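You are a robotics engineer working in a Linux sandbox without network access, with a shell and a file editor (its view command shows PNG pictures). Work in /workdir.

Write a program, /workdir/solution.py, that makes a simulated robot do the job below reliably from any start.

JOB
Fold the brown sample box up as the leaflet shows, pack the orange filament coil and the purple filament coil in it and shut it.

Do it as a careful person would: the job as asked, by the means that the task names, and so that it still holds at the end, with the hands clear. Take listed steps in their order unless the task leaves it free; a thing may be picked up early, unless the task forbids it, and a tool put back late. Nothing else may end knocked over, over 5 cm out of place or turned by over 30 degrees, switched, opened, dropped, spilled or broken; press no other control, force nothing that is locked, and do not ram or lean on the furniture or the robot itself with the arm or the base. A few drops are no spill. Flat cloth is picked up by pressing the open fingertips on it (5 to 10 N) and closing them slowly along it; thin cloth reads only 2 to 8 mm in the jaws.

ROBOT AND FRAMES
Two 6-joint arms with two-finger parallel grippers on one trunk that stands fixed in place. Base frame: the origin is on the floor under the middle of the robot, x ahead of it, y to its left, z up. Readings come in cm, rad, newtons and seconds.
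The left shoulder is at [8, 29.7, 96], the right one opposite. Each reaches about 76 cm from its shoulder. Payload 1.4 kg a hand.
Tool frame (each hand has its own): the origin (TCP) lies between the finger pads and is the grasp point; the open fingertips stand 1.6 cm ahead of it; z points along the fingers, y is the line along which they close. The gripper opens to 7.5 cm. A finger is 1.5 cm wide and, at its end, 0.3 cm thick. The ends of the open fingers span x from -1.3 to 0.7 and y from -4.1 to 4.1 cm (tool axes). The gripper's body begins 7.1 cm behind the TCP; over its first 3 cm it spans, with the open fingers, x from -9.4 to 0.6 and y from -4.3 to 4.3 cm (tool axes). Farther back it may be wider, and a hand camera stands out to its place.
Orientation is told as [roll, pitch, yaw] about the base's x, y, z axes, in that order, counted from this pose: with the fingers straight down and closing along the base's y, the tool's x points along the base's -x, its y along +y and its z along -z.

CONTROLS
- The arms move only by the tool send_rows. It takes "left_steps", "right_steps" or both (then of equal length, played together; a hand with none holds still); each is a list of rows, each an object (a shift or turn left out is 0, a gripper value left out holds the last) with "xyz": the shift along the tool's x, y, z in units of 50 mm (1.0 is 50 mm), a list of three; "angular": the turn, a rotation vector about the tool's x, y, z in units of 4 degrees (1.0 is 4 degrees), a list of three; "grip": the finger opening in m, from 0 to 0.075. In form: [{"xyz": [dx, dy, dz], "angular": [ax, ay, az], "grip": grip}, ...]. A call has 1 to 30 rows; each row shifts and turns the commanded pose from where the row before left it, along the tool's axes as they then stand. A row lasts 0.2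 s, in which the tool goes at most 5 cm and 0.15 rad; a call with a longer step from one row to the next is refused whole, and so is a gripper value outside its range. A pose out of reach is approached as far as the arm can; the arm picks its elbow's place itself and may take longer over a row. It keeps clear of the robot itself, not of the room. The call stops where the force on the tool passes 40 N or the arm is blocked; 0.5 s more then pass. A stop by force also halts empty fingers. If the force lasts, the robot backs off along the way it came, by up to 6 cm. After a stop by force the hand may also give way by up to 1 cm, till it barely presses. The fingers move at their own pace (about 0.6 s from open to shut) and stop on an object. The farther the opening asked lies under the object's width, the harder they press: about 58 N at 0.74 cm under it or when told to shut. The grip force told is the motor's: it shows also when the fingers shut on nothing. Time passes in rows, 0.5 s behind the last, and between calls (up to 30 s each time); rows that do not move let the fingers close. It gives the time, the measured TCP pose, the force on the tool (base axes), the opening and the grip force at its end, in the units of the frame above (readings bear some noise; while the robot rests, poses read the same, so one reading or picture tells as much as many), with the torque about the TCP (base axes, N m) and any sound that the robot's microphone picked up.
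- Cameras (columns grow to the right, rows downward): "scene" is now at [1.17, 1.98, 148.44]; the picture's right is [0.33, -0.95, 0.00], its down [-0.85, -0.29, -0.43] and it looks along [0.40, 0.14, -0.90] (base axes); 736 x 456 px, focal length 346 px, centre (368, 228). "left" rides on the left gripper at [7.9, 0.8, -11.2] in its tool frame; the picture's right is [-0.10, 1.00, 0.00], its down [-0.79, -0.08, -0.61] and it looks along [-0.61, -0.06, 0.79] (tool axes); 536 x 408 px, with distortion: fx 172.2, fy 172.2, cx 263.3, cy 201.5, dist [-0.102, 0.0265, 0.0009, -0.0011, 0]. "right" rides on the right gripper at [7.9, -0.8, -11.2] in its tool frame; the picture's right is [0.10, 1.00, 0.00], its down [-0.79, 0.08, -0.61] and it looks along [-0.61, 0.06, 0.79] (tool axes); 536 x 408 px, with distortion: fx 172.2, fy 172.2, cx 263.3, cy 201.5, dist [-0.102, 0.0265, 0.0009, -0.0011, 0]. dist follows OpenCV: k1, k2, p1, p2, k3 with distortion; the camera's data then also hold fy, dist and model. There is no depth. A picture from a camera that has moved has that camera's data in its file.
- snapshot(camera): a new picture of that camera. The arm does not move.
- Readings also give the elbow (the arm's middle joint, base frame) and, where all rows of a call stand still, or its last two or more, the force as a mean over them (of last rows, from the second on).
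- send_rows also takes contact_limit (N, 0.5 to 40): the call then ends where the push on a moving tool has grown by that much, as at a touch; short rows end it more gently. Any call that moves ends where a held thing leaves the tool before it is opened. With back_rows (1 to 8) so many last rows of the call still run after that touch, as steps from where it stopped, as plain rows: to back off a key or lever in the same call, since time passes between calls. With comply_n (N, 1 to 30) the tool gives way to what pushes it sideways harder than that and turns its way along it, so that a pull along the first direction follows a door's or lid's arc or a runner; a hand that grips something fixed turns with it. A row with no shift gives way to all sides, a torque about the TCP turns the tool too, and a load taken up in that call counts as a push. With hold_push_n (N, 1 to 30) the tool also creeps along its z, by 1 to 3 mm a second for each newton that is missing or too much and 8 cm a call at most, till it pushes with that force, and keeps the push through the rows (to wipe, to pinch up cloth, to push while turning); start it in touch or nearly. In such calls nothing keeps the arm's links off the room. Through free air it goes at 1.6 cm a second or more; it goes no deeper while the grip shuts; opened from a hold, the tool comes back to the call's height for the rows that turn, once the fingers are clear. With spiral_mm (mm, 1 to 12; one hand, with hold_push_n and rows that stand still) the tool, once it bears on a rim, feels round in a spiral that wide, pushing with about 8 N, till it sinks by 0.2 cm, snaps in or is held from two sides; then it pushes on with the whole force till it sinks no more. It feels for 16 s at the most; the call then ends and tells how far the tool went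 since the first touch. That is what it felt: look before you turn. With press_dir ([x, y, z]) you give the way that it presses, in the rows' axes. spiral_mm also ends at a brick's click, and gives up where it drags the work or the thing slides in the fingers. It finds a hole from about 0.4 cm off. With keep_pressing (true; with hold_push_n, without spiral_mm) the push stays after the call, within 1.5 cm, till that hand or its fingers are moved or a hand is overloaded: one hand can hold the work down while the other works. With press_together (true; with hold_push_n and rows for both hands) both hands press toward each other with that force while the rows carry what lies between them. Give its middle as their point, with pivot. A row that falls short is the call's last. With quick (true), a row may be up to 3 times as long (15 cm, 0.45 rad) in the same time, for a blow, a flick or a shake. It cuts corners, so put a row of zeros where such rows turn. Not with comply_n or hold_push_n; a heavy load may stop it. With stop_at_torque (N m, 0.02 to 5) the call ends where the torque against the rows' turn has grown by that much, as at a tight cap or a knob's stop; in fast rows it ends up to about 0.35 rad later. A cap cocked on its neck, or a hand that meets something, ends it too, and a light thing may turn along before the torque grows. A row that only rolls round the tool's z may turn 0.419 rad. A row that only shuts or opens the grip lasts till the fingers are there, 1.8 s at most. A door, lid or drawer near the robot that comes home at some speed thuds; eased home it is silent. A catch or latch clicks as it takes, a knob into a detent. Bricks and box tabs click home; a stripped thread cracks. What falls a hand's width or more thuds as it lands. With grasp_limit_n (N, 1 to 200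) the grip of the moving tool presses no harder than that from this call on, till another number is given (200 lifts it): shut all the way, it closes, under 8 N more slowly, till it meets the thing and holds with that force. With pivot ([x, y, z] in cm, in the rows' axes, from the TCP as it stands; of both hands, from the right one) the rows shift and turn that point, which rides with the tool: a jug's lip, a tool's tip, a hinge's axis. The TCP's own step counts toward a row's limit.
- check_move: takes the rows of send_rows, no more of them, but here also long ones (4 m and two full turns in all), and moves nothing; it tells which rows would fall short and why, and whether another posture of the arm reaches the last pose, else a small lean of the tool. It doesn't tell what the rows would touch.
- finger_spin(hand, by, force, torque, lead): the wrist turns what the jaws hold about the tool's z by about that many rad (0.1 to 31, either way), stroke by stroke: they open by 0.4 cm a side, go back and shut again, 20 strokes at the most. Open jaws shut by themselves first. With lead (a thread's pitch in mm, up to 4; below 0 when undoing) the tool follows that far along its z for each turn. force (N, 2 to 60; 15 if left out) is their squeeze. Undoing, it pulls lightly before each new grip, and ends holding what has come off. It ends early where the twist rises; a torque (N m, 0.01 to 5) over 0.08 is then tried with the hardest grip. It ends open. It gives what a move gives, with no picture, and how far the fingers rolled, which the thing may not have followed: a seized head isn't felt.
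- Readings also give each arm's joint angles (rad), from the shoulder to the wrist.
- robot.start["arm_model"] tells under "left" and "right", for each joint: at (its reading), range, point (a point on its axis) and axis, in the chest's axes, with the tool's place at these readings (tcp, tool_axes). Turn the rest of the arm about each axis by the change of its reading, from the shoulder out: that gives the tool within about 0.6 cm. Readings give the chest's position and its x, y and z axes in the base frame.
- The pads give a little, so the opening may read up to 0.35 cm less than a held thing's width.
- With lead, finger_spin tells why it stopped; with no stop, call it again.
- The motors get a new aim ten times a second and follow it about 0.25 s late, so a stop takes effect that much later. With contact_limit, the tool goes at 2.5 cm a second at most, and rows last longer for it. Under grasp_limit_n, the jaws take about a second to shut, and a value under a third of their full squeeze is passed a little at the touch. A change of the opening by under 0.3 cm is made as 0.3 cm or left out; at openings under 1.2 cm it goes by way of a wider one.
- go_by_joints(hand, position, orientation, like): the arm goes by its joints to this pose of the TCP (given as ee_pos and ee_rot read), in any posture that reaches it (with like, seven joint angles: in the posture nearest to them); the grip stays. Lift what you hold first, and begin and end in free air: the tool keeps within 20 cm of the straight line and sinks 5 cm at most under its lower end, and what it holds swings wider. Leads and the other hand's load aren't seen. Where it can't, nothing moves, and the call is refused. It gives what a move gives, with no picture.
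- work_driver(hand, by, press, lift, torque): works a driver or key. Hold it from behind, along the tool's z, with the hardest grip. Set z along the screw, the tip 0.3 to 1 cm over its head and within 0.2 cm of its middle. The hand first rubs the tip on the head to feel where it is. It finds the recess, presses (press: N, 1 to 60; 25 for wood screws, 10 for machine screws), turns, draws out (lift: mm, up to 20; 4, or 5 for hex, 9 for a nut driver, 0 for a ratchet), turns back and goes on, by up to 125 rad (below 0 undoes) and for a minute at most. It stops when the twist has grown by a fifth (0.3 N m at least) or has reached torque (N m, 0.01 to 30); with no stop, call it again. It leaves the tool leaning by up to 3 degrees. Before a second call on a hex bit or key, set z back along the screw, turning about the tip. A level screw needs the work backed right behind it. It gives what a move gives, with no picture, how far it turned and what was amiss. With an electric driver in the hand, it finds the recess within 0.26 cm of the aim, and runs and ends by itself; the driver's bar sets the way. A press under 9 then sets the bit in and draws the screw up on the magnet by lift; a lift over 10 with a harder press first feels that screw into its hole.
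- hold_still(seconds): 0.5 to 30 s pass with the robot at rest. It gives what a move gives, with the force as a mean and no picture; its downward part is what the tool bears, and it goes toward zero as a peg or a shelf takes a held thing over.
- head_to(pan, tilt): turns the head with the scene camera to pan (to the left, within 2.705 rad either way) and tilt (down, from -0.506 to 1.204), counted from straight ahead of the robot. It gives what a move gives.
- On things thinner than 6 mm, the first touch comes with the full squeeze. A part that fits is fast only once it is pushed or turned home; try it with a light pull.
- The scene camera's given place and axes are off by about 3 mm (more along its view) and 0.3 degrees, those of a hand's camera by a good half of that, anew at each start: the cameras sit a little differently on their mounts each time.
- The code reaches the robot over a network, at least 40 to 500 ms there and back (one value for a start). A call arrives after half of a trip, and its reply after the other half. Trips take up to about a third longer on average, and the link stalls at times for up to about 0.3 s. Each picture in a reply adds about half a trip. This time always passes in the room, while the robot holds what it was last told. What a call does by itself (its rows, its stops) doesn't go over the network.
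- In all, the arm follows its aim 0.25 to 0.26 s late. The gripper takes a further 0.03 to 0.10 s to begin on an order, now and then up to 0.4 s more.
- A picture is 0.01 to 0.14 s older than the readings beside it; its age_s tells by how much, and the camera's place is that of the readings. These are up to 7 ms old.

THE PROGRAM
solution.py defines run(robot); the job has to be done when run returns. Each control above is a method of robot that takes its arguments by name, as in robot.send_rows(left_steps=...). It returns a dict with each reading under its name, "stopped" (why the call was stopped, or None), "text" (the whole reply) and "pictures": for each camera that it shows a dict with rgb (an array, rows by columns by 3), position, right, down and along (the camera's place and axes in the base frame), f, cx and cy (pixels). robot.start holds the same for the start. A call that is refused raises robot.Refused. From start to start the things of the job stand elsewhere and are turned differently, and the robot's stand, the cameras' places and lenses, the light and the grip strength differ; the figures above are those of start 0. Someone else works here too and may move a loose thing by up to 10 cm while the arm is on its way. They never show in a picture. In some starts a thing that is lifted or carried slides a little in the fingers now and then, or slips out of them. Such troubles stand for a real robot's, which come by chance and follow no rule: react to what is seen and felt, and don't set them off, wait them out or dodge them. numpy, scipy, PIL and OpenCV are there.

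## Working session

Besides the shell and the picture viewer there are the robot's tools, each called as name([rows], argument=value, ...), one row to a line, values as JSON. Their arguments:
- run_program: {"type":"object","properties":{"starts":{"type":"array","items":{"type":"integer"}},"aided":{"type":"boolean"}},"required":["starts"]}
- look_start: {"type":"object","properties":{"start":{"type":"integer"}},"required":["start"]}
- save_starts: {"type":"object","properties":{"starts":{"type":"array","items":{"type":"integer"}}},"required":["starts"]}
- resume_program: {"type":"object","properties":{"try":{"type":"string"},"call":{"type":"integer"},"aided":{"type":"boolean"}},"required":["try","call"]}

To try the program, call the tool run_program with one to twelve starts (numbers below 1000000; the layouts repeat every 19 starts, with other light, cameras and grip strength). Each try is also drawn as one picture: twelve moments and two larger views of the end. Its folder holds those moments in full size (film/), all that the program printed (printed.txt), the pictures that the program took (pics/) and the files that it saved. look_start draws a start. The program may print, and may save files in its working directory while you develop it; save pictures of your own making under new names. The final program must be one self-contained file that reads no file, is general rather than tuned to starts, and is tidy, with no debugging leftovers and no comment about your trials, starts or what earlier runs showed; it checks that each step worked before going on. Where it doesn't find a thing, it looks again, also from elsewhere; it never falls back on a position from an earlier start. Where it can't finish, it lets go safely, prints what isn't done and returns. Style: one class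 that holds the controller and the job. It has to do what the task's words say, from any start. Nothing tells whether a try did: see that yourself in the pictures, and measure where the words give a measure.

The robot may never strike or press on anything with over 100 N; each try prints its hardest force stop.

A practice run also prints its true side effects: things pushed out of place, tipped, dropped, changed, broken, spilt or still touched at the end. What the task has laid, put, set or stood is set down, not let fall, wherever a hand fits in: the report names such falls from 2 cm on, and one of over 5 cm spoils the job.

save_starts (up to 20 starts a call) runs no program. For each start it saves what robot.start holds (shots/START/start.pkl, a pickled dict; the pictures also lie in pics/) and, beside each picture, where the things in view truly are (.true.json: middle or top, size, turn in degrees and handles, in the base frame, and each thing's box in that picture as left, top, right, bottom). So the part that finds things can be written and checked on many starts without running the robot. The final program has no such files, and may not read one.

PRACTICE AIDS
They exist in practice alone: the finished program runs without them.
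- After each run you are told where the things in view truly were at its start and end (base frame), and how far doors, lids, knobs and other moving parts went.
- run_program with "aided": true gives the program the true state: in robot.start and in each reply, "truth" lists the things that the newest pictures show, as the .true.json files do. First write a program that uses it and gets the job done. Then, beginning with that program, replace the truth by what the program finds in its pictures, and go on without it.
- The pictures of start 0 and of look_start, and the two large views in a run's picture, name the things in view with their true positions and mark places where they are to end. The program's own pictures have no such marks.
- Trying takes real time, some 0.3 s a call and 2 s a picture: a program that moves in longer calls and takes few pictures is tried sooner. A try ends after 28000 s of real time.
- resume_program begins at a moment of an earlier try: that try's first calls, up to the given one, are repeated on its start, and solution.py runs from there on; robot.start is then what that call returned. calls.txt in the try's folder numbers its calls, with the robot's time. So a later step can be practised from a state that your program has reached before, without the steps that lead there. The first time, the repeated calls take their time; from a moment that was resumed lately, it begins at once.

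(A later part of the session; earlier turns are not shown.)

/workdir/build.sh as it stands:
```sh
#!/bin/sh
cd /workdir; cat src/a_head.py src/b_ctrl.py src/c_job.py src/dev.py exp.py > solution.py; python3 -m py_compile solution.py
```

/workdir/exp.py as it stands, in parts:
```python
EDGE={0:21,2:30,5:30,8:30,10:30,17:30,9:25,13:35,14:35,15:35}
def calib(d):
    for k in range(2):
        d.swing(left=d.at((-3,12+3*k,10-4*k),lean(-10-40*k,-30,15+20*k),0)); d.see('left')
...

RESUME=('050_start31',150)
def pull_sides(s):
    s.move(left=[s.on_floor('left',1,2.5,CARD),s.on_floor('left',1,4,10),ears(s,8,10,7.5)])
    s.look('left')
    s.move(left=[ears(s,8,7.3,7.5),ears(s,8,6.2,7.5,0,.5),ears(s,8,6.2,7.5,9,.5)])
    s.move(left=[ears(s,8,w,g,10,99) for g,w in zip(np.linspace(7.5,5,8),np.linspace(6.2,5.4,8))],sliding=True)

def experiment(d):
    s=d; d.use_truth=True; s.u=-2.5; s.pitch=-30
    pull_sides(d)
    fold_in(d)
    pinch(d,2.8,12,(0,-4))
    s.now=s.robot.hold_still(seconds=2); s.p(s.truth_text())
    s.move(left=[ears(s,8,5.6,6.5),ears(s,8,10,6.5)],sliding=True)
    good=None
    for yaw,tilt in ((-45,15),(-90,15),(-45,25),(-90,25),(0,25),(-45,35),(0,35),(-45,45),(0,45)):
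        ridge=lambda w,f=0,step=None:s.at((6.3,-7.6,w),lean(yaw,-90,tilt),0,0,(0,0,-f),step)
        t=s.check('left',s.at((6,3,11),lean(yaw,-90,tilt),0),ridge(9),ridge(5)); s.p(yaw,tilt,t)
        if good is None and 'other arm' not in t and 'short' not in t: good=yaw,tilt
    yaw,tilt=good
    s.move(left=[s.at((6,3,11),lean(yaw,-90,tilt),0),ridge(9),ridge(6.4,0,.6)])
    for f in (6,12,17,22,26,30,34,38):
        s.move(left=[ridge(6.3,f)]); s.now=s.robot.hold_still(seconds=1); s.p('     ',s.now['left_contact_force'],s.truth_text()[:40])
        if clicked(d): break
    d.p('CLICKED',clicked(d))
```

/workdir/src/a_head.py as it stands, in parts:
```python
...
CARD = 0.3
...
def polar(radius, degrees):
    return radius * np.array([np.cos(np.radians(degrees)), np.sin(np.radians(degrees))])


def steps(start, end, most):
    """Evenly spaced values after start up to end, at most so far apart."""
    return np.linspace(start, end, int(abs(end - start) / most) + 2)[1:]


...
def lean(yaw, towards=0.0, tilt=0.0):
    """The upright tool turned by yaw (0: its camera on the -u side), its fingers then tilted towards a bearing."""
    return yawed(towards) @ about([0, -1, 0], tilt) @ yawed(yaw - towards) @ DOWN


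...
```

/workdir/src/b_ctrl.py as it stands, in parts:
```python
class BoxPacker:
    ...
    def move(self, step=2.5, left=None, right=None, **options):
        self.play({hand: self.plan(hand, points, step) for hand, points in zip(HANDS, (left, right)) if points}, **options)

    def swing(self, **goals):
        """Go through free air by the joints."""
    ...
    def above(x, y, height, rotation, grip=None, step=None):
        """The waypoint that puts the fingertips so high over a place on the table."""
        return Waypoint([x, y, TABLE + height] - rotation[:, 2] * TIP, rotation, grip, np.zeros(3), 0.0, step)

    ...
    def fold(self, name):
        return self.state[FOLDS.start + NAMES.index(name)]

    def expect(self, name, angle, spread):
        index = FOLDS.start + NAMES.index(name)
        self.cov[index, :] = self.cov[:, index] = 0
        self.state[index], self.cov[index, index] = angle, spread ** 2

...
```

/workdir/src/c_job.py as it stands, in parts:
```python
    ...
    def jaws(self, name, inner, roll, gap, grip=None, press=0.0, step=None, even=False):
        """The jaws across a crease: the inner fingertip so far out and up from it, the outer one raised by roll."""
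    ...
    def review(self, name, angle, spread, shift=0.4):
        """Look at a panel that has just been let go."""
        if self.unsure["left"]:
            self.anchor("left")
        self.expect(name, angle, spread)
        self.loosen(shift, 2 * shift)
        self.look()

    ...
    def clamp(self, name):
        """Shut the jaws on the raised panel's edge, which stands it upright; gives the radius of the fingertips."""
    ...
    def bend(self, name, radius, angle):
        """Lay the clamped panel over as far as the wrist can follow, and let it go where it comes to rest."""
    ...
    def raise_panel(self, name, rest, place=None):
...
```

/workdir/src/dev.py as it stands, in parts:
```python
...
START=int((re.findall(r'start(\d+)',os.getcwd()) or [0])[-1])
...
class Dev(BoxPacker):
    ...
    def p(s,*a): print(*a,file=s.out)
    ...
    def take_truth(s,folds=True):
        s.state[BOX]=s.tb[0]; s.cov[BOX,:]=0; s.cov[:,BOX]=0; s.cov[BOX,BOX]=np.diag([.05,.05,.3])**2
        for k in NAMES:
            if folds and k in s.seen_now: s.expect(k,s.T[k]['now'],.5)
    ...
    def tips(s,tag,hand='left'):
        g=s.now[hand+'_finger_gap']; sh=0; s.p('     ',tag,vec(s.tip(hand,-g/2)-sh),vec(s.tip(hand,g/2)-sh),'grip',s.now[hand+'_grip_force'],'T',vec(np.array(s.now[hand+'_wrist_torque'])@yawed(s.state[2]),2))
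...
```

resume_program(try="050_start31", call=150, aided=true)

```text
start 31: the program ran to its end; ended at 415 s after 43 calls; force stops 0; side effects: sample box front is still touched; sample box inner is still touched; sample box right side is still touched; picture: runs/052_start31/film.png
truly, at the start (base frame, cm): brown sample box middle [36.4, 14.1, 74.2], turned -5.0 degrees; orange filament coil middle [32.3, -21.4, 74.8], turned 78.0 degrees; brown sample box inside top [36.4, 14.3, 74.3], turned -5.0 degrees; purple filament coil middle [61.8, -16.3, 74.8], turned -154.0 degrees; brown sample box left side middle [25.9, 15.0, 74.2], turned to -0.0 degrees (shut 90.0, open 0.0); brown sample box left front ear middle [25.0, 4.3, 74.2], turned to 0.0 degrees (shut 90.0, open 0.0); brown sample box front wall middle [35.5, 3.1, 74.2], turned to 0.0 degrees (shut 90.0, open 0.0); brown sample box left back ear middle [26.8, 25.7, 74.2], turned to -0.0 degrees (shut 90.0, open 0.0); brown sample box back wall middle [37.3, 25.2, 74.2], turned to -0.1 degrees (shut 90.0, open 0.0); brown sample box wall top middle [35.2, -0.1, 74.2], turned to -0.0 degrees (shut 90.0, open 0.0); brown sample box right side middle [46.9, 13.3, 74.2], turned to -0.0 degrees (shut 90.0, open 0.0); brown sample box inner wall middle [35.0, -3.3, 74.2], turned to -0.0 degrees (shut 90.0, open 0.0); brown sample box right front ear middle [46.0, 2.5, 74.2], turned to 0.0 degrees (shut 90.0, open 0.0); brown sample box right back ear middle [47.8, 24.0, 74.2], turned to -0.0 degrees (shut 90.0, open 0.0); brown sample box lid middle [38.2, 35.7, 74.2], turned to 0.0 degrees (shut 90.0, open 0.0); brown sample box left lid wing middle [28.8, 36.8, 74.2], turned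 to -0.0 degrees (shut 90.0, open 0.0)
truly, at the end (base frame, cm): brown sample box middle [38.9, 8.6, 74.4], turned 7.0 degrees; orange filament coil middle [32.3, -21.4, 74.8], turned 78.0 degrees; brown sample box inside top [38.9, 8.8, 74.6], turned 7.0 degrees; purple filament coil middle [61.8, -16.3, 74.8], turned -154.0 degrees; brown sample box left front ear middle [35.3, 0.3, 77.4], turned to 90.0 degrees (shut 90.0, open 0.0); brown sample box front wall middle [39.9, 0.6, 77.3], turned to 90.4 degrees (shut 90.0, open 0.0); brown sample box inner wall middle [39.9, 1.2, 77.7], turned to 119.7 degrees (shut 90.0, open 0.0); brown sample box right side middle [46.5, 9.5, 77.1], turned to 91.0 degrees (shut 90.0, open 0.0); brown sample box wall top middle [40.0, 0.9, 80.4], turned to 59.8 degrees (shut 90.0, open 0.0); brown sample box right front ear middle [44.5, 1.4, 77.1], turned to 90.0 degrees (shut 90.0, open 0.0); brown sample box left side middle [31.5, 7.8, 77.6], turned to 91.5 degrees (shut 90.0, open 0.0); brown sample box right back ear middle [42.7, 17.9, 77.1], turned to 70.9 degrees (shut 90.0, open 0.0); brown sample box left back ear middle [33.2, 16.9, 77.4], turned to 69.4 degrees (shut 90.0, open 0.0); brown sample box back wall middle [37.6, 19.6, 74.5], turned to 0.6 degrees (shut 90.0, open 0.0); brown sample box lid middle [36.4, 30.1, 74.6], turned to -0.2 degrees (shut 90.0, open 0.0); brown sample box right lid wing middle [45.7, 31.6, 74.2], turned to 0.7 degrees (shut 90.0, open 0.0)
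truly, parts that move: brown sample box left side turns from 90 (shut) to 0 (open) degrees: -0 at the start, -0 to 92 on the way, 91.5 at the end; brown sample box left front ear turns from 90 (shut) to 0 (open) degrees: 0 at the start, 0 to 90.1 on the way, 90 at the end; brown sample box front wall turns from 90 (shut) to 0 (open) degrees: 0 at the start, 0 to 90.5 on the way, 90.4 at the end; brown sample box left back ear turns from 90 (shut) to 0 (open) degrees: -0 at the start, -0 to 82.5 on the way, 69.4 at the end; brown sample box back wall turns from 90 (shut) to 0 (open) degrees: -0.1 at the start, -0.1 to 1.8 on the way, 0.6 at the end; brown sample box wall top turns from 90 (shut) to 0 (open) degrees: -0 at the start, -0 to 59.8 on the way, 59.8 at the end; brown sample box right side turns from 90 (shut) to 0 (open) degrees: -0 at the start, -0 to 92 on the way, 91 at the end; brown sample box inner wall turns from 90 (shut) to 0 (open) degrees: -0 at the start, -0 to 140 on the way, 119.7 at the end
```

```bash
cd /workdir; python3 tr.py 052_start31 154 300 s | grep -v '^f '
```

```text
#154 L(0,8.0,5.4) d(-0.2,1.1,-0.2) F(-1,2,15) g4.9 front=35 Sn=92 EnF=88 EnB=74 Sf=92 EfF=88 EfB=71
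#155 R(-2.5,-18.4,5.6) d(0,-0.1,-0.1) F(-2,1,3) g6.3
#156 see r 0.28 err(0.0,0.1,0.2) front:42/35 Sn:79/92 EnF:78/88 EnB:82/74 Sf:77/92 EfF:78/88 EfB:81/71
#157 R(-2.5,-7.1,6.8) d(-0.1,0.1,0.3) F(-3,-5,5) g6.3 front=90
#158 R(-2.5,-6.5,5.9) d(0.1,-0.1,-0.2) F(0,-1,-3) g6.3 inner=61 top=7
#159 R(-2.5,-6.2,4.7) d(-0.1,-0.3,-0.4) F(0,0,-1) g6.1 inner=86 top=12
#160 R(-2.5,-6.3,3.7) d(-0.3,-0.7,-0.9) F(1,0,2) g5.1 inner=116
#161 R(-2.5,-6.4,3.3) d(-1.1,-1.0,-1.5) F(1,1,1) g4.3 inner=137
#162 R(-2.5,-6.7,2.9) d(-1.3,-0.6,-1.1) F(-1,1,2) g3.4 inner=140
#163 R(-2.5,-7.2,2.5) d(-1.2,-0.1,-0.7) F(-2,-2,7) g2.3 inner=135 top=24
#164 R(-2.5,-7.8,2.3) d(-1.2,0.1,-0.7) F(-4,-3,5) g1.2 inner=126 top=49
#165 R(-2.5,-7.8,2.8) d(-1.1,0.2,-0.6) F(-3,-2,0) g1.1 top=52 box(39.2,9.2,5.3) tilt1
front=90 front=0 inner=122 top=57 box(39.2,9.2,5.5) tilt2
#167 L(0,8.0,10.0) d(-0.1,0.2,0.3) F(0,1,-2) g6.5 front=90 EnB=69 box(39.1,8.5,5.4) tilt1
-45 15 miss 0.0 left hand would fall short: row 1, 2, 3 (row 1: the arm would meet the other arm; short by 6.5 cm and 0.681 rad; another posture of the arm reaches the last pose)
-90 15 miss 0.0 left hand would fall short: row 1, 2, 3 (row 1: the arm would meet the other arm; short by 5.6 cm and 0.052 rad; another posture of the arm reaches the last pose)
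-45 25 miss 0.0 every row is in reach
-90 25 miss 0.0 every row is in reach
0 25 miss 0.0 left hand would fall short: row 2 (row 2: the arm would meet the other arm; short by 0.9 cm and 0.0 rad; another posture of the arm reaches the last pose)
-45 35 miss 0.0 every row is in reach
0 35 miss 0.0 every row is in reach
-45 45 miss 0.0 every row is in reach
0 45 miss 0.0 every row is in reach
#168 L(6.3,-7.6,6.4) d(0,-0.1,0.5) F(1,-1,3) g0.0 top=60 box(39.0,8.5,5.4) tilt1
#169 L(6.3,-7.6,6.3) d(-0.5,1.0,-1.6) F(0,-1,2) g0.0  box(38.8,8.6,6.4) tilt2
[-0.8, -0.5, 3.2] front=90 top=60 inner=120 Sn=92 EnF=90 E
#171 L(6.3,-7.6,6.3) d(-1.6,2.5,-3.0) F(-1,0,6) g0.0  box(38.8,8.6,6.5) tilt2
[-0.8, 0.7, 5.5] front=90 top=60 inner=120 Sn=92 EnF=90 E
#173 L(6.3,-7.6,6.3) d(-2.6,3.4,-4.0) F(-2,-2,8) g0.0  box(38.8,8.6,6.7) tilt2
[-3.2, -0.9, 9.1] front=90 top=60 inner=120 Sn=92 EnF=90 E
#175 L(6.3,-7.6,6.3) d(-3.2,4.0,-4.7) F(-4,-1,13) g0.0  box(38.8,8.6,6.7) tilt2
[-2.9, -1.4, 12.6] front=90 top=60 inner=120 Sn=92 EnF=90 E
#177 L(6.3,-7.6,6.3) d(-3.4,4.3,-4.9) F(-2,-2,17) g0.0  box(38.8,8.6,6.7) tilt2
[-3.1, -2.4, 17.0] front=90 top=60 inner=120 Sn=92 EnF=90 E
#179 L(6.3,-7.6,6.3) d(-3.3,4.3,-4.9) F(-3,-3,18) g0.0  box(38.9,8.6,6.7) tilt2
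[-2.3, -2.9, 17.3] front=90 top=60 inner=120 Sn=92 EnF=90 E
#181 L(6.3,-7.6,6.3) d(-3.4,4.3,-4.9) F(-3,-2,18) g0.0  box(38.9,8.6,6.7) tilt2
[-2.8, -3.0, 17.2] front=90 top=60 inner=120 Sn=92 EnF=90 E
#183 L(6.3,-7.6,6.3) d(-3.3,4.3,-5.0) F(-3,-2,16) g0.0  box(38.9,8.6,6.7) tilt2
[-2.4, -2.5, 16.8] front=90 top=60 inner=120 Sn=92 EnF=90 E
CLICKED False
```

```bash
cd /workdir && cp exp.py exp_052.py && python3 - <<'E'
s=open('exp.py').read()
s=s[:s.index("RESUME=(")]+s[s.index('def pull_sides'):s.index('def experiment')]
s+='''
def crease_top(s,a0,r0,r1,press):
    up=polar(5.7,s.fold('inner'))[1]
    def anchored(behind,roll,gap,press=0.0,step=99,height=CARD,grip=None):
        return s.jaws('inner',(-0.6-behind,height),roll,gap,grip,press,step,True)
    s.move(left=[anchored(a0,0,7.5,step=2.5,height=up+1.5),anchored(a0,0,7.5,step=1),anchored(a0,0,7.5,press,1)]
           +[anchored(a0,np.interp(g,[a0+1,5,6,7.5],[r0,3,3,0]),g,press) for g in steps(7.5,a0+1.0,0.45)],sliding=True)
    s.tips('closed')
    s.move(left=[anchored(a0,r0,a0+.8,press,grip=a0+.5)]*2,sliding=True); s.tips('touch')
    for part in (.25,.5,.75,1):
        a=a0+part*(0.9-a0); g=a+.8-.1*part
        s.move(left=[anchored(a,r0+part*(r1-r0),g,press,grip=g-.35)]*2,sliding=True); s.tips('roll')
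    s.move(left=[anchored(.6,r1,1.1,press,grip=.6),anchored(.3,r1*.7,.6,press,grip=0),anchored(.15,r1*.4,.3,press,grip=0),anchored(.15,r1*.4,.3,press,grip=0)],sliding=True); s.tips('shut')
    s.move(left=[anchored(.15,roll,.3,14,grip=0) for roll in steps(r1*.4,55,4)],sliding=True); s.tips('over')
    s.now=s.robot.hold_still(seconds=1)
    s.move(left=[anchored(.15,roll,.3,8,grip=0) for roll in steps(55,0,7)]+[anchored(1.2,0,3.5,step=1.5,height=1),anchored(1.5,0,4,step=2.5,height=8)],sliding=True)
    s.expect('top',65,10); s.review('inner',25,12,1)
def experiment(d):
    s=d; d.use_truth=True
    X=max(38,EDGE.get(START%19,0)+8.5)
    d.take_truth(); d.swing(right=d.above(28,-35,20,lean(0),0)); calib(d)
    d.raise_panel('inner',26)
    r=d.clamp('inner'); d.bend('inner',r,92)
    d.p('READY',d.n)
    V={12:(2.0,-5,13,18),31:(2.0,-5,20,18),16:(2.6,-4,13,18),35:(1.6,-7,16,18)}[START]
    for k in range(2):
        crease_top(d,*V)
        if d.fold('top')>60: break
'''
open('exp.py','w').write(s)
E
./build.sh
```

```text
(no output)
```

run_program(starts=[12,31,16,35], aided=true)

```text
start 12: the program ran to its end; ended at 95 s after 46 calls; force stops 0; side effects: none; picture: runs/053_start12/film.png
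truly, at the start (base frame, cm): brown sample box middle [36.4, 14.1, 74.2], turned -5.0 degrees; orange filament coil middle [32.3, -21.4, 74.8], turned 78.0 degrees; brown sample box inside top [36.4, 14.3, 74.3], turned -5.0 degrees; purple filament coil middle [61.8, -16.3, 74.8], turned -154.0 degrees; brown sample box left side middle [25.9, 15.0, 74.2], turned to -0.0 degrees (shut 90.0, open 0.0); brown sample box left front ear middle [25.0, 4.3, 74.2], turned to 0.0 degrees (shut 90.0, open 0.0); brown sample box front wall middle [35.5, 3.1, 74.2], turned to 0.0 degrees (shut 90.0, open 0.0); brown sample box wall top middle [35.2, -0.1, 74.2], turned to -0.0 degrees (shut 90.0, open 0.0); brown sample box inner wall middle [35.0, -3.3, 74.2], turned to -0.0 degrees (shut 90.0, open 0.0); brown sample box left back ear middle [26.8, 25.7, 74.2], turned to -0.0 degrees (shut 90.0, open 0.0); brown sample box back wall middle [37.3, 25.2, 74.2], turned to -0.1 degrees (shut 90.0, open 0.0); brown sample box right side middle [46.9, 13.3, 74.2], turned to -0.0 degrees (shut 90.0, open 0.0); brown sample box right front ear middle [46.0, 2.5, 74.2], turned to 0.0 degrees (shut 90.0, open 0.0); brown sample box right back ear middle [47.8, 24.0, 74.2], turned to -0.0 degrees (shut 90.0, open 0.0); brown sample box lid middle [38.2, 35.7, 74.2], turned to 0.0 degrees (shut 90.0, open 0.0); brown sample box left lid wing middle [28.8, 36.8, 74.2], turned to -0.0 degrees (shut 90.0, open 0.0)
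truly, at the end (base frame, cm): brown sample box middle [37.5, 15.4, 74.2], turned -5.0 degrees; orange filament coil middle [32.3, -21.4, 74.8], turned 78.0 degrees; brown sample box inside top [37.5, 15.5, 74.3], turned -5.0 degrees; purple filament coil middle [61.8, -16.3, 74.8], turned -154.0 degrees; brown sample box inner wall middle [36.3, 1.5, 77.6], turned to 34.8 degrees (shut 90.0, open 0.0); brown sample box wall top middle [36.3, 1.3, 74.5], turned to 61.8 degrees (shut 90.0, open 0.0); brown sample box front wall middle [36.5, 4.3, 74.2], turned to -0.1 degrees (shut 90.0, open 0.0); brown sample box left front ear middle [26.1, 5.6, 74.2], turned to 0.2 degrees (shut 90.0, open 0.0); brown sample box right front ear middle [47.1, 3.7, 74.2], turned to 0.2 degrees (shut 90.0, open 0.0); brown sample box left side middle [27.0, 16.3, 74.2], turned to 0.1 degrees (shut 90.0, open 0.0); brown sample box right side middle [48.1, 14.4, 74.2], turned to 0.0 degrees (shut 90.0, open 0.0); brown sample box back wall middle [38.5, 26.4, 74.2], turned to 0.0 degrees (shut 90.0, open 0.0); brown sample box left back ear middle [28.0, 27.0, 74.2], turned to 0.0 degrees (shut 90.0, open 0.0); brown sample box right back ear middle [49.0, 25.1, 74.2], turned to 0.0 degrees (shut 90.0, open 0.0); brown sample box lid middle [39.5, 36.9, 74.1], turned to 0.0 degrees (shut 90.0, open 0.0); brown sample box left lid wing middle [30.1, 38.1, 74.2], turned to 0.1 degrees (shut 90.0, open 0.0)
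truly, parts that move: brown sample box left side turns from 90 (shut) to 0 (open) degrees: -0 at the start, -0 to 0.2 on the way, 0.1 at the end; brown sample box left front ear turns from 90 (shut) to 0 (open) degrees: 0 at the start, 0 to 0.2 on the way, 0.2 at the end; brown sample box front wall turns from 90 (shut) to 0 (open) degrees: 0 at the start, -0.2 to 0 on the way, -0.1 at the end; brown sample box wall top turns from 90 (shut) to 0 (open) degrees: -0 at the start, -0.5 to 112.1 on the way, 61.8 at the end; brown sample box inner wall turns from 90 (shut) to 0 (open) degrees: -0 at the start, -0 to 83.9 on the way, 34.8 at the end; brown sample box left back ear turns from 90 (shut) to 0 (open) degrees: -0 at the start, -0 to -0 on the way, 0 at the end; brown sample box back wall turns from 90 (shut) to 0 (open) degrees: -0.1 at the start, -0.1 to -0 on the way, 0 at the end; brown sample box right side turns from 90 (shut) to 0 (open) degrees: -0 at the start, -0 to -0 on the way, 0 at the end

start 31: the program ran to its end; ended at 51 s after 23 calls; force stops 1, the hardest at 40 N; side effects: none; picture: runs/053_start31/film.png
truly, at the start (base frame, cm): brown sample box middle [36.4, 14.1, 74.2], turned -5.0 degrees; orange filament coil middle [32.3, -21.4, 74.8], turned 78.0 degrees; brown sample box inside top [36.4, 14.3, 74.3], turned -5.0 degrees; purple filament coil middle [61.8, -16.3, 74.8], turned -154.0 degrees; brown sample box left side middle [25.9, 15.0, 74.2], turned to -0.0 degrees (shut 90.0, open 0.0); brown sample box left front ear middle [25.0, 4.3, 74.2], turned to 0.0 degrees (shut 90.0, open 0.0); brown sample box front wall middle [35.5, 3.1, 74.2], turned to 0.0 degrees (shut 90.0, open 0.0);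 brown sample box left back ear middle [26.8, 25.7, 74.2], turned to -0.0 degrees (shut 90.0, open 0.0); brown sample box back wall middle [37.3, 25.2, 74.2], turned to -0.1 degrees (shut 90.0, open 0.0); brown sample box wall top middle [35.2, -0.1, 74.2], turned to -0.0 degrees (shut 90.0, open 0.0); brown sample box right side middle [46.9, 13.3, 74.2], turned to -0.0 degrees (shut 90.0, open 0.0); brown sample box inner wall middle [35.0, -3.3, 74.2], turned to -0.0 degrees (shut 90.0, open 0.0); brown sample box right front ear middle [46.0, 2.5, 74.2], turned to 0.0 degrees (shut 90.0, open 0.0); brown sample box right back ear middle [47.8, 24.0, 74.2], turned to -0.0 degrees (shut 90.0, open 0.0); brown sample box lid middle [38.2, 35.7, 74.2], turned to 0.0 degrees (shut 90.0, open 0.0); brown sample box left lid wing middle [28.8, 36.8, 74.2], turned to -0.0 degrees (shut 90.0, open 0.0)
truly, at the end (base frame, cm): brown sample box middle [36.8, 13.8, 74.2], turned -6.0 degrees; orange filament coil middle [32.3, -21.4, 74.8], turned 78.0 degrees; brown sample box inside top [36.8, 14.0, 74.3], turned -6.0 degrees; purple filament coil middle [61.8, -16.3, 74.8], turned -154.0 degrees; brown sample box inner wall middle [35.0, -2.7, 76.3], turned to 45.2 degrees (shut 90.0, open 0.0); brown sample box wall top middle [35.3, -0.4, 74.2], turned to 1.3 degrees (shut 90.0, open 0.0); brown sample box front wall middle [35.6, 2.8, 74.2], turned to 0.6 degrees (shut 90.0, open 0.0); brown sample box left front ear middle [25.1, 4.2, 74.2], turned to 0.1 degrees (shut 90.0, open 0.0); brown sample box right front ear middle [46.1, 2.0, 74.2], turned to 0.1 degrees (shut 90.0, open 0.0); brown sample box left side middle [26.3, 14.9, 74.2], turned to 1.2 degrees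 (shut 90.0, open 0.0); brown sample box right side middle [47.3, 12.7, 74.2], turned to 0.2 degrees (shut 90.0, open 0.0); brown sample box back wall middle [37.9, 24.8, 74.2], turned to -0.0 degrees (shut 90.0, open 0.0); brown sample box left back ear middle [27.4, 25.6, 74.2], turned to 0.0 degrees (shut 90.0, open 0.0); brown sample box right back ear middle [48.4, 23.4, 74.2], turned to 0.1 degrees (shut 90.0, open 0.0); brown sample box lid middle [39.0, 35.3, 74.1], turned to 0.0 degrees (shut 90.0, open 0.0); brown sample box left lid wing middle [29.7, 36.6, 74.2], turned to 0.2 degrees (shut 90.0, open 0.0)
truly, parts that move: brown sample box left side turns from 90 (shut) to 0 (open) degrees: -0 at the start, -0 to 1.2 on the way, 1.2 at the end; brown sample box left front ear turns from 90 (shut) to 0 (open) degrees: 0 at the start, 0 to 0.1 on the way, 0.1 at the end; brown sample box front wall turns from 90 (shut) to 0 (open) degrees: 0 at the start, -0.2 to 0.6 on the way, 0.6 at the end; brown sample box left back ear turns from 90 (shut) to 0 (open) degrees: -0 at the start, -0 to -0 on the way, 0 at the end; brown sample box back wall turns from 90 (shut) to 0 (open) degrees: -0.1 at the start, -0.1 to 0 on the way, -0 at the end; brown sample box wall top turns from 90 (shut) to 0 (open) degrees: -0 at the start, -0.5 to 8.4 on the way, 1.3 at the end; brown sample box right side turns from 90 (shut) to 0 (open) degrees: -0 at the start, -0 to 0.2 on the way, 0.2 at the end; brown sample box inner wall turns from 90 (shut) to 0 (open) degrees: -0 at the start, -0 to 83.1 on the way, 45.2 at the end
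EXCEPTION

start 16: the program ran to its end; ended at 96 s after 46 calls; force stops 0; side effects: none; picture: runs/053_start16/film.png
truly, at the start (base frame, cm): brown sample box middle [38.9, 18.0, 74.1], turned 15.0 degrees; orange filament coil middle [33.9, -20.4, 74.8], turned -92.0 degrees; brown sample box inside top [38.9, 18.2, 74.3], turned 15.0 degrees; purple filament coil middle [50.0, -16.6, 74.8], turned 62.0 degrees; brown sample box left side middle [28.7, 15.3, 74.1], turned to -0.0 degrees (shut 90.0, open 0.0); brown sample box left front ear middle [31.5, 4.9, 74.1], turned to -0.0 degrees (shut 90.0, open 0.0); brown sample box left back ear middle [26.0, 25.7, 74.1], turned to 0.0 degrees (shut 90.0, open 0.0); brown sample box front wall middle [41.7, 7.3, 74.1], turned to -0.0 degrees (shut 90.0, open 0.0); brown sample box back wall middle [36.1, 28.7, 74.1], turned to -0.0 degrees (shut 90.0, open 0.0); brown sample box wall top middle [42.6, 4.2, 74.1], turned to -0.0 degrees (shut 90.0, open 0.0); brown sample box inner wall middle [43.4, 1.1, 74.1], turned to -0.0 degrees (shut 90.0, open 0.0); brown sample box right side middle [49.1, 20.7, 74.1], turned to -0.0 degrees (shut 90.0, open 0.0); brown sample box right front ear middle [51.9, 10.3, 74.1], turned to -0.0 degrees (shut 90.0, open 0.0); brown sample box right back ear middle [46.4, 31.1, 74.1], turned to 0.0 degrees (shut 90.0, open 0.0); brown sample box left lid wing middle [24.2, 36.9, 74.1], turned to 0.0 degrees (shut 90.0, open 0.0); brown sample box lid middle [33.4, 38.9, 74.1], turned to -0.0 degrees (shut 90.0, open 0.0)
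truly, at the end (base frame, cm): brown sample box middle [38.8, 18.6, 74.2], turned 13.0 degrees; orange filament coil middle [33.9, -20.4, 74.8], turned -92.0 degrees; brown sample box inside top [38.7, 18.7, 74.3], turned 13.0 degrees; purple filament coil middle [50.0, -16.6, 74.8], turned 62.0 degrees; brown sample box wall top middle [42.1, 4.6, 74.2], turned to -1.5 degrees (shut 90.0, open 0.0); brown sample box inner wall middle [42.8, 1.6, 74.8], turned to 14.4 degrees (shut 90.0, open 0.0); brown sample box front wall middle [41.3, 7.8, 74.2], turned to -0.1 degrees (shut 90.0, open 0.0); brown sample box left front ear middle [31.0, 5.6, 74.2], turned to 0.1 degrees (shut 90.0, open 0.0); brown sample box right front ear middle [51.5, 10.6, 74.2], turned to 0.0 degrees (shut 90.0, open 0.0); brown sample box left side middle [28.5, 16.1, 74.2], turned to 1.0 degrees (shut 90.0, open 0.0); brown sample box right side middle [49.0, 21.0, 74.2], turned to 0.2 degrees (shut 90.0, open 0.0); brown sample box back wall middle [36.2, 29.3, 74.2], turned to 0.0 degrees (shut 90.0, open 0.0); brown sample box left back ear middle [26.0, 26.6, 74.2], turned to 0.2 degrees (shut 90.0, open 0.0); brown sample box right back ear middle [46.5, 31.5, 74.2], turned to 0.4 degrees (shut 90.0, open 0.0); brown sample box lid middle [33.7, 39.6, 74.1], turned to 0.0 degrees (shut 90.0, open 0.0); brown sample box left lid wing middle [24.5, 37.7, 74.2], turned to 0.0 degrees (shut 90.0, open 0.0)
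truly, parts that move: brown sample box left side turns from 90 (shut) to 0 (open) degrees: -0 at the start, -0 to 1.1 on the way, 1 at the end; brown sample box left front ear turns from 90 (shut) to 0 (open) degrees: -0 at the start, -0 to 0.1 on the way, 0.1 at the end; brown sample box left back ear turns from 90 (shut) to 0 (open) degrees: 0 at the start, 0 to 0.2 on the way, 0.2 at the end; brown sample box front wall turns from 90 (shut) to 0 (open) degrees: -0 at the start, -0.2 to 0.1 on the way, -0.1 at the end; brown sample box back wall turns from 90 (shut) to 0 (open) degrees: -0 at the start, -0 to -0 on the way, 0 at the end; brown sample box wall top turns from 90 (shut) to 0 (open) degrees: -0 at the start, -1.9 to 7.6 on the way, -1.5 at the end; brown sample box inner wall turns from 90 (shut) to 0 (open) degrees: -0 at the start, -0 to 80.8 on the way, 14.4 at the end; brown sample box right side turns from 90 (shut) to 0 (open) degrees: -0 at the start, -0 to 0.2 on the way, 0.2 at the end

start 35: the program ran to its end; ended at 95 s after 46 calls; force stops 0; side effects: none; picture: runs/053_start35/film.png
truly, at the start (base frame, cm): brown sample box middle [38.9, 18.0, 74.1], turned 15.0 degrees; orange filament coil middle [33.9, -20.4, 74.8], turned -92.0 degrees; brown sample box inside top [38.9, 18.2, 74.3], turned 15.0 degrees; purple filament coil middle [50.0, -16.6, 74.8], turned 62.0 degrees; brown sample box left side middle [28.7, 15.3, 74.1], turned to -0.0 degrees (shut 90.0, open 0.0); brown sample box back wall middle [36.1, 28.7, 74.1], turned to -0.0 degrees (shut 90.0, open 0.0); brown sample box left back ear middle [26.0, 25.7, 74.1], turned to 0.0 degrees (shut 90.0, open 0.0); brown sample box right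 side middle [49.1, 20.7, 74.1], turned to -0.0 degrees (shut 90.0, open 0.0); brown sample box front wall middle [41.7, 7.3, 74.1], turned to -0.0 degrees (shut 90.0, open 0.0); brown sample box left front ear middle [31.5, 4.9, 74.1], turned to -0.0 degrees (shut 90.0, open 0.0); brown sample box right back ear middle [46.4, 31.1, 74.1], turned to 0.0 degrees (shut 90.0, open 0.0); brown sample box lid middle [33.4, 38.9, 74.1], turned to -0.0 degrees (shut 90.0, open 0.0); brown sample box left lid wing middle [24.2, 36.9, 74.1], turned to 0.0 degrees (shut 90.0, open 0.0); brown sample box wall top middle [42.6, 4.2, 74.1], turned to -0.0 degrees (shut 90.0, open 0.0); brown sample box right front ear middle [51.9, 10.3, 74.1], turned to -0.0 degrees (shut 90.0, open 0.0); brown sample box inner wall middle [43.4, 1.1, 74.1], turned to -0.0 degrees (shut 90.0, open 0.0)
truly, at the end (base frame, cm): brown sample box middle [40.1, 20.8, 74.2], turned 11.0 degrees; orange filament coil middle [33.9, -20.4, 74.8], turned -92.0 degrees; brown sample box inside top [40.0, 21.0, 74.3], turned 11.0 degrees; purple filament coil middle [50.0, -16.6, 74.8], turned 62.0 degrees; brown sample box inner wall middle [42.8, 7.1, 77.5], turned to 48.8 degrees (shut 90.0, open 0.0); brown sample box wall top middle [42.8, 6.9, 74.4], turned to 49.9 degrees (shut 90.0, open 0.0); brown sample box front wall middle [42.2, 9.9, 74.2], turned to -0.1 degrees (shut 90.0, open 0.0); brown sample box left front ear middle [31.8, 8.2, 74.2], turned to 0.1 degrees (shut 90.0, open 0.0); brown sample box right front ear middle [52.5, 12.3, 74.2], turned to 0.2 degrees (shut 90.0, open 0.0); brown sample box left side middle [29.7, 18.8, 74.2], turned to 0.3 degrees (shut 90.0, open 0.0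); brown sample box right side middle [50.4, 22.8, 74.2], turned to 0.3 degrees (shut 90.0, open 0.0); brown sample box back wall middle [37.9, 31.7, 74.1], turned to 0.0 degrees (shut 90.0, open 0.0); brown sample box left back ear middle [27.6, 29.3, 74.2], turned to 0.0 degrees (shut 90.0, open 0.0); brown sample box right back ear middle [48.3, 33.4, 74.2], turned to 0.0 degrees (shut 90.0, open 0.0); brown sample box lid middle [35.9, 42.0, 74.1], turned to -0.0 degrees (shut 90.0, open 0.0); brown sample box left lid wing middle [26.6, 40.5, 74.2], turned to 0.1 degrees (shut 90.0, open 0.0)
truly, parts that move: brown sample box left side turns from 90 (shut) to 0 (open) degrees: -0 at the start, -0 to 0.4 on the way, 0.3 at the end; brown sample box back wall turns from 90 (shut) to 0 (open) degrees: -0 at the start, -0.1 to -0 on the way, 0 at the end; brown sample box left back ear turns from 90 (shut) to 0 (open) degrees: 0 at the start, 0 to 0 on the way, 0 at the end; brown sample box right side turns from 90 (shut) to 0 (open) degrees: -0 at the start, -0 to 0.3 on the way, 0.3 at the end; brown sample box front wall turns from 90 (shut) to 0 (open) degrees: -0 at the start, -0.2 to 0.6 on the way, -0.1 at the end; brown sample box left front ear turns from 90 (shut) to 0 (open) degrees: -0 at the start, -0 to 0.1 on the way, 0.1 at the end; brown sample box right back ear turns from 90 (shut) to 0 (open) degrees: 0 at the start, 0 to 0 on the way, 0 at the end; brown sample box lid turns from 90 (shut) to 0 (open) degrees: -0 at the start, -0 to -0 on the way, -0 at the end
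```

```bash
cd /workdir; for s in 12 31 16 35; do echo == $s; n=$(grep READY runs/053_start$s/trace.txt | cut -d' ' -f2); python3 tr.py 053_start$s $n 300 ts; done
```

```text
== 12
READY 24
#25 L(-2.0,-13.5,0.2) d(0.1,-0.2,-0.1) F(-5,4,18) g3.0 top=7 inner=73
#26 L(-2.0,-13.3,0.2) d(0.2,-0.3,-0.1) F(-2,1,18) g2.6 inner=77
#27 L(-2.0,-13.5,0.3) d(0.3,-0.1,0) F(1,-6,18) g2.4 top=16 inner=74
#28 L(-2.0,-13.6,0.4) d(0.2,0.1,-0.1) F(0,-4,18) g2.2 top=29 inner=68
#29 L(-2.0,-13.7,0.4) d(0.2,0.2,-0.1) F(0,-5,17) g1.8 top=41 inner=63
#30 L(-2.0,-13.8,0.5) d(0.2,0.3,-0.1) F(1,-6,18) g1.4 inner=60
#31 L(-2.0,-14.0,0.3) d(0.3,0.2,0) F(-3,3,19) g0.4 top=36 inner=63 box(37.1,15.2,-5.1)
#32 L(-2.0,-13.9,0.4) d(0.1,0.6,-0.1) F(-1,2,22) g0.4 top=84
#34 L(-2.0,-14.4,8.0) d(-0.6,0,0.2) F(0,1,-3) g4.1 top=43 inner=46
#35 see l 0.74 err(-0.1,-0.2,-0.2) top:64/43 inner:24/46
#36 L(-2.0,-13.5,0.2) d(0.1,-0.3,-0.1) F(-5,4,20) g3.0
#37 L(-2.0,-13.3,0.2) d(0.2,-0.2,-0.1) F(-2,0,19) g2.6
#38 L(-2.0,-13.5,0.3) d(0.2,0.1,-0.1) F(1,-4,18) g2.3 top=59
#39 L(-2.0,-13.6,0.4) d(0.2,0.3,-0.1) F(1,-6,17) g2.0 top=71 inner=41
#40 L(-2.0,-13.7,0.4) d(0.1,0.4,-0.1) F(0,-4,18) g1.7 top=80 inner=33
#41 L(-2.0,-13.8,0.5) d(0.2,0.5,-0.1) F(1,-4,18) g1.4 top=85 inner=29
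#42 L(-2.0,-14.0,0.3) d(0.3,0.3,0) F(-4,2,19) g0.3 top=75 inner=22
#43 L(-2.0,-13.9,0.4) d(0.1,0.7,-0.2) F(-1,2,22) g0.3 top=112 inner=35
#45 L(-2.0,-14.4,8.0) d(-0.3,-0.3,0) F(-1,1,-3) g3.8 top=62 box(37.5,15.4,-5.2)
== 31
== 16
READY 24
#25 L(-2.0,-13.2,0.2) d(0,-0.9,-0.1) F(-3,4,18) g3.6 inner=0
#26 L(-2.0,-13.0,0.2) d(0,-1.1,-0.1) F(-3,3,18) g3.1
#27 L(-2.0,-13.2,0.3) d(0.3,-0.9,-0.1) F(1,-5,18) g2.6 inner=4
#28 L(-2.0,-13.4,0.4) d(0.2,-0.5,-0.2) F(1,-6,16) g2.1 inner=14
#29 L(-2.0,-13.6,0.5) d(0.1,0,-0.2) F(0,-5,15) g1.7
#30 L(-2.0,-13.8,0.5) d(0.1,0.4,-0.2) F(1,-4,15) g1.2
#31 L(-2.0,-14.0,0.3) d(0,0.7,-0.2) F(-2,4,18) g0.0
#32 L(-2.0,-13.9,0.4) d(-0.2,0.9,-0.5) F(0,5,21) g0.0
#34 L(-2.0,-14.4,8.0) d(0,-0.3,-0.2) F(0,1,-3) g3.9  box(38.6,18.8,13.6)
#35 see l 0.66 err(-0.2,-0.2,0.0) top:61/0
#36 L(-2.0,-13.2,0.2) d(0.1,-1.0,-0.1) F(-3,5,18) g3.6 inner=0
#37 L(-2.0,-13.0,0.2) d(0.1,-1.2,-0.1) F(-2,2,17) g3.1
#38 L(-2.0,-13.2,0.3) d(0.3,-1.0,-0.1) F(1,-5,16) g2.6 inner=5
#39 L(-2.0,-13.4,0.4) d(0.3,-0.5,-0.2) F(1,-4,15) g2.1 inner=14
#40 L(-2.0,-13.6,0.5) d(0.3,0,-0.2) F(1,-5,16) g1.7
#41 L(-2.0,-13.8,0.5) d(0.2,0.4,-0.2) F(1,-4,16) g1.2
#42 L(-2.0,-14.0,0.3) d(0.1,0.7,-0.2) F(-1,4,18) g0.0
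#43 L(-2.0,-13.9,0.4) d(-0.2,1.0,-0.5) F(0,6,21) g0.0
#45 L(-2.0,-14.4,8.0) d(-0.6,0.3,-0.1) F(0,1,-2) g4.1
#46 see l 0.68 err(-0.1,-0.2,0.0) top:69/0 inner:20/14
== 35
READY 24
#25 L(-2.0,-13.7,0.1) d(-0.1,-0.6,-0.4) F(-4,4,17) g2.6 top=7 inner=74
#26 L(-2.0,-13.5,0.2) d(0,-0.8,-0.4) F(1,0,17) g2.2
#27 L(-2.0,-13.6,0.3) d(0.1,-0.5,-0.4) F(2,-6,16) g2.1 top=15
#28 L(-2.0,-13.7,0.4) d(0,-0.3,-0.4) F(2,-5,16) g1.9 top=30 inner=70
#29 L(-2.0,-13.8,0.5) d(0.1,-0.2,-0.4) F(2,-6,15) g1.6 top=34
#30 L(-2.0,-13.8,0.5) d(0,0,-0.4) F(2,-6,15) g1.5 top=38
#31 L(-2.0,-14.0,0.3) d(0,-0.3,-0.4) F(-3,1,16) g0.2 top=19 inner=79 box(40.2,19.6,10.6)
#32 L(-2.0,-13.9,0.4) d(-0.1,0.4,-0.4) F(-2,1,20) g0.2 top=59 inner=86
#34 L(-2.0,-14.4,8.0) d(-0.4,-0.2,-0.1) F(0,1,-2) g3.8 top=26 inner=49
#35 see l 0.67 err(0.0,-0.3,0.1) top:59/26 inner:12/49
#36 L(-2.0,-13.7,0.1) d(-0.1,-0.5,-0.5) F(-4,5,18) g2.6 top=33
#37 L(-2.0,-13.5,0.2) d(0,-0.6,-0.5) F(-3,3,17) g2.2 top=37
#38 L(-2.0,-13.6,0.3) d(0,-0.4,-0.4) F(3,-5,15) g2.0 top=48
#39 L(-2.0,-13.7,0.4) d(0,-0.1,-0.4) F(3,-5,16) g1.9 top=60
#40 L(-2.0,-13.8,0.5) d(-0.1,-0.1,-0.4) F(1,-5,15) g1.6 top=64
#41 L(-2.0,-13.8,0.5) d(-0.1,0,-0.4) F(2,-5,16) g1.4
#42 L(-2.0,-14.0,0.3) d(0.1,-0.1,-0.3) F(-3,1,18) g0.3 top=46 inner=54 box(40.5,20.5,9.9)
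#43 L(-2.0,-13.9,0.4) d(-0.1,0.6,-0.4) F(-1,2,20) g0.3 top=93 box(40.1,20.6,10.9)
#45 L(-2.0,-14.4,8.0) d(-0.5,0.1,0.1) F(2,-1,-1) g4.1 top=50 inner=49
#46 see l 0.71 err(0.0,-0.4,0.0) top:64/50 inner:34/49Traceback (most recent call last):
  File "/workdir/tr.py", line 3, in <module>
    run=sys.argv[1]; a=int(sys.argv[2]) if len(sys.argv)>2 else 0; b=int(sys.argv[3]) if len(sys.argv)>3 else 9999
                                                                     ~~~^^^^^^^^^^^^^
ValueError: invalid literal for int() with base 10: 'ts'
```

```bash
cd /workdir && python3 tr.py 053_start16 10 25 ts; echo; python3 tr.py 053_start31 16 25 ts | cut -c1-150 | head -12;  echo; python3 tr.py 053_start12 10 24 ts
```

```text
#11 L(-2.0,-13.3,0.3) d(0.4,-0.3,0.2) F(1,0,3) g7.5
#12 L(-2.0,-14.2,0.3) d(0.2,0.4,-0.3) F(1,-6,15) g5.0 top=5 inner=41
#13 L(-2.0,-13.6,5.5) d(0.2,-0.6,0.1) F(-4,6,1) g7.5 top=0 inner=15
#15 L(-2.0,-13.2,0.3) d(0.1,-0.4,0.2) F(-1,-1,2) g7.5
#16 L(-2.0,-14.2,0.3) d(-0.1,0.4,-0.4) F(0,-4,16) g4.9 inner=62 box(39.0,18.4,15.0)
#17 L(-2.0,-13.6,5.5) d(0.1,-0.5,0) F(-4,7,0) g7.5 inner=28
#19 L(-2.0,-11.5,9.0) d(0,0.3,0) F(6,-6,2) g7.5
#20 L(-2.0,-14.4,3.4) d(0.5,-0.2,0.4) F(5,-6,6) g0.4 top=8 inner=78
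#21 L(-2.0,-14.3,3.4) d(0.4,-0.2,0.4) F(3,-6,5) g0.4 inner=81
#23 L(-2.0,-13.2,5.9) d(-0.3,0.3,-0.5) F(0,-1,-3) g7.5 MISS 2.5 top=0 inner=44 box(38.3,19.5,13.5)
READY 24
#25 L(-2.0,-13.2,0.2) d(0,-0.9,-0.1) F(-3,4,18) g3.6 inner=0

#16 L(-2.0,-14.2,0.3) d(0.3,0.1,-0.1) F(-1,-3,20) g4.9 top=3 inner=62
#17 L(-2.0,-13.6,5.5) d(-0.1,-0.4,0) F(-5,5,0) g7.5 top=0 inner=28
#19 L(-2.0,-11.5,9.0) d(-0.4,0.3,-0.2) F(5,-4,0) g7.5
#20 L(-2.0,-14.4,3.4) d(0.3,-0.4,0.1) F(3,-6,4) g0.2 top=8 inner=80
#21 L(-2.0,-14.3,3.4) d(0.2,-0.4,0) F(4,-6,4) g0.2 inner=83
TEXT stopped in row 11 (left hand): the force on the tool passed its limit at 40 N (the readings are from after the stop); CMD=MEAS
#23 L(-2.3,-12.7,2.6) d(0,0,0) F(-6,7,0) g4.7 MISS 1.4 top=0 inner=45 box(36.8,13.8,-6.0)
Traceback (most recent call last):
File "solution.py", line 1092, in run
try: experiment(d)
File "solution.py", line 1180, in experiment
r=d.clamp('inner'); d.bend('inner',r,92)

#11 L(-2.0,-13.3,0.3) d(0.3,-0.4,0.3) F(0,1,5) g7.5
#12 L(-2.0,-14.2,0.3) d(0.5,0,-0.1) F(0,-3,19) g5.1 top=4 inner=43
#13 L(-2.0,-13.6,5.5) d(0.1,-0.5,0.2) F(-6,4,0) g7.5 top=0 inner=17
#15 L(-2.0,-13.2,0.3) d(0.3,-0.4,0.2) F(0,0,5) g7.5
#16 L(-2.0,-14.2,0.3) d(0.5,0.2,-0.2) F(-2,-3,18) g4.8 inner=63
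#17 L(-2.0,-13.6,5.5) d(-0.1,-0.5,-0.1) F(-5,5,0) g7.5 inner=28
#19 L(-2.0,-11.5,9.0) d(-0.4,0.3,0) F(5,-5,0) g7.5
#20 L(-2.0,-14.4,3.4) d(0.4,-0.2,0.5) F(3,-5,5) g0.2 top=8 inner=81
#21 L(-2.0,-14.3,3.4) d(0.3,-0.2,0.5) F(4,-4,5) g0.2 inner=84
#23 L(-2.0,-13.2,5.9) d(-0.4,0.1,-0.4) F(0,-1,-2) g7.5 MISS 1.3 top=0 inner=46 box(36.9,14.6,-5.2)
READY 24
```

```bash
cd /workdir && python3 - <<'E'
s=open('exp.py').read()
s=s[:s.index('def crease_top')]
s+='''
def crease_top(s,lift,deep,most):
    up=polar(5.7,s.fold('inner'))[1]; press=18; a0=1.5; r0=-5
    def anchored(behind,roll,gap,press=press,step=99,height=CARD,grip=None):
        return s.jaws('inner',(-0.6-behind,height),roll,gap,grip,press,step,True)
    s.move(left=[anchored(a0,0,7.5,0,2.5,up+1.5),anchored(a0,0,7.5,0,1),anchored(a0,0,7.5,step=1)]
           +[anchored(a0,np.interp(g,[a0+1,5,6,7.5],[r0,3,3,0]),g) for g in steps(7.5,a0+1.0,0.45)]+[anchored(a0,r0,a0+.8,grip=a0+.5)]*2,sliding=True)
    s.tips('touch')
    g0=s.now['left_finger_gap']; g1=g0-.7; r1=np.degrees(np.arcsin(lift/g1))
    s.move(left=[anchored(a0-.2*p,r0+p*(r1-r0),g0+p*(g1-g0),grip=g0-.3+p*(g1-g0)) for p in steps(0,1,.1)],sliding=True); s.tips('lifted')
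    for k,r in enumerate(deep):
        s.move(left=[anchored(1.2,r1*.7,g1+.6,10),anchored(1.2,0,2.6,10),anchored(1.2,-5,2.6),anchored(1.2,-5,2.6)],sliding=True); s.tips('landed')
        s.move(left=[anchored(.8,r-3,1.6,grip=1.3),anchored(.5,r-2,1.1,grip=.6),anchored(.3,r,.6,grip=0),anchored(.15,r,.3,grip=0),anchored(.15,r,.3,grip=0)],sliding=True); s.tips('shut')
        s.move(left=[anchored(.15,roll,.3,14,grip=0) for roll in steps(r,most,4)]+[anchored(.15,most,.3,14,grip=0)]*3,sliding=True); s.tips('over')
        s.move(left=[anchored(.15,roll,.3,8,grip=0) for roll in steps(most,15,7)],sliding=True); r1=12; g1=.8
    s.move(left=[anchored(1.2,0,3.5,0,1.5,1),anchored(1.5,0,4,0,2.5,8)],sliding=True)
    s.expect('top',60,10); s.review('inner',38,12,1)
def experiment(d):
    s=d; d.use_truth=True
    X=max(38,EDGE.get(START%19,0)+8.5)
    d.take_truth(); d.swing(right=d.above(28,-35,20,lean(0),0)); calib(d)
    d.raise_panel('inner',26)
    r=d.clamp('inner')
    s.move(left=[s.jaws('inner',(-1.3,r),0,7.5),s.jaws('inner',(-1.3,6),0,7.5)]); s.review('inner',45,6,.7)
    d.p('READY',d.n)
    V={12:(.6,(0,0),58),31:(.7,(0,0),58),16:(.6,(-4,-4),58),35:(.7,(4,4),62)}[START]
    crease_top(d,*V)
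'''
open('exp.py','w').write(s)
E
./build.sh
```

```text
(no output)
```

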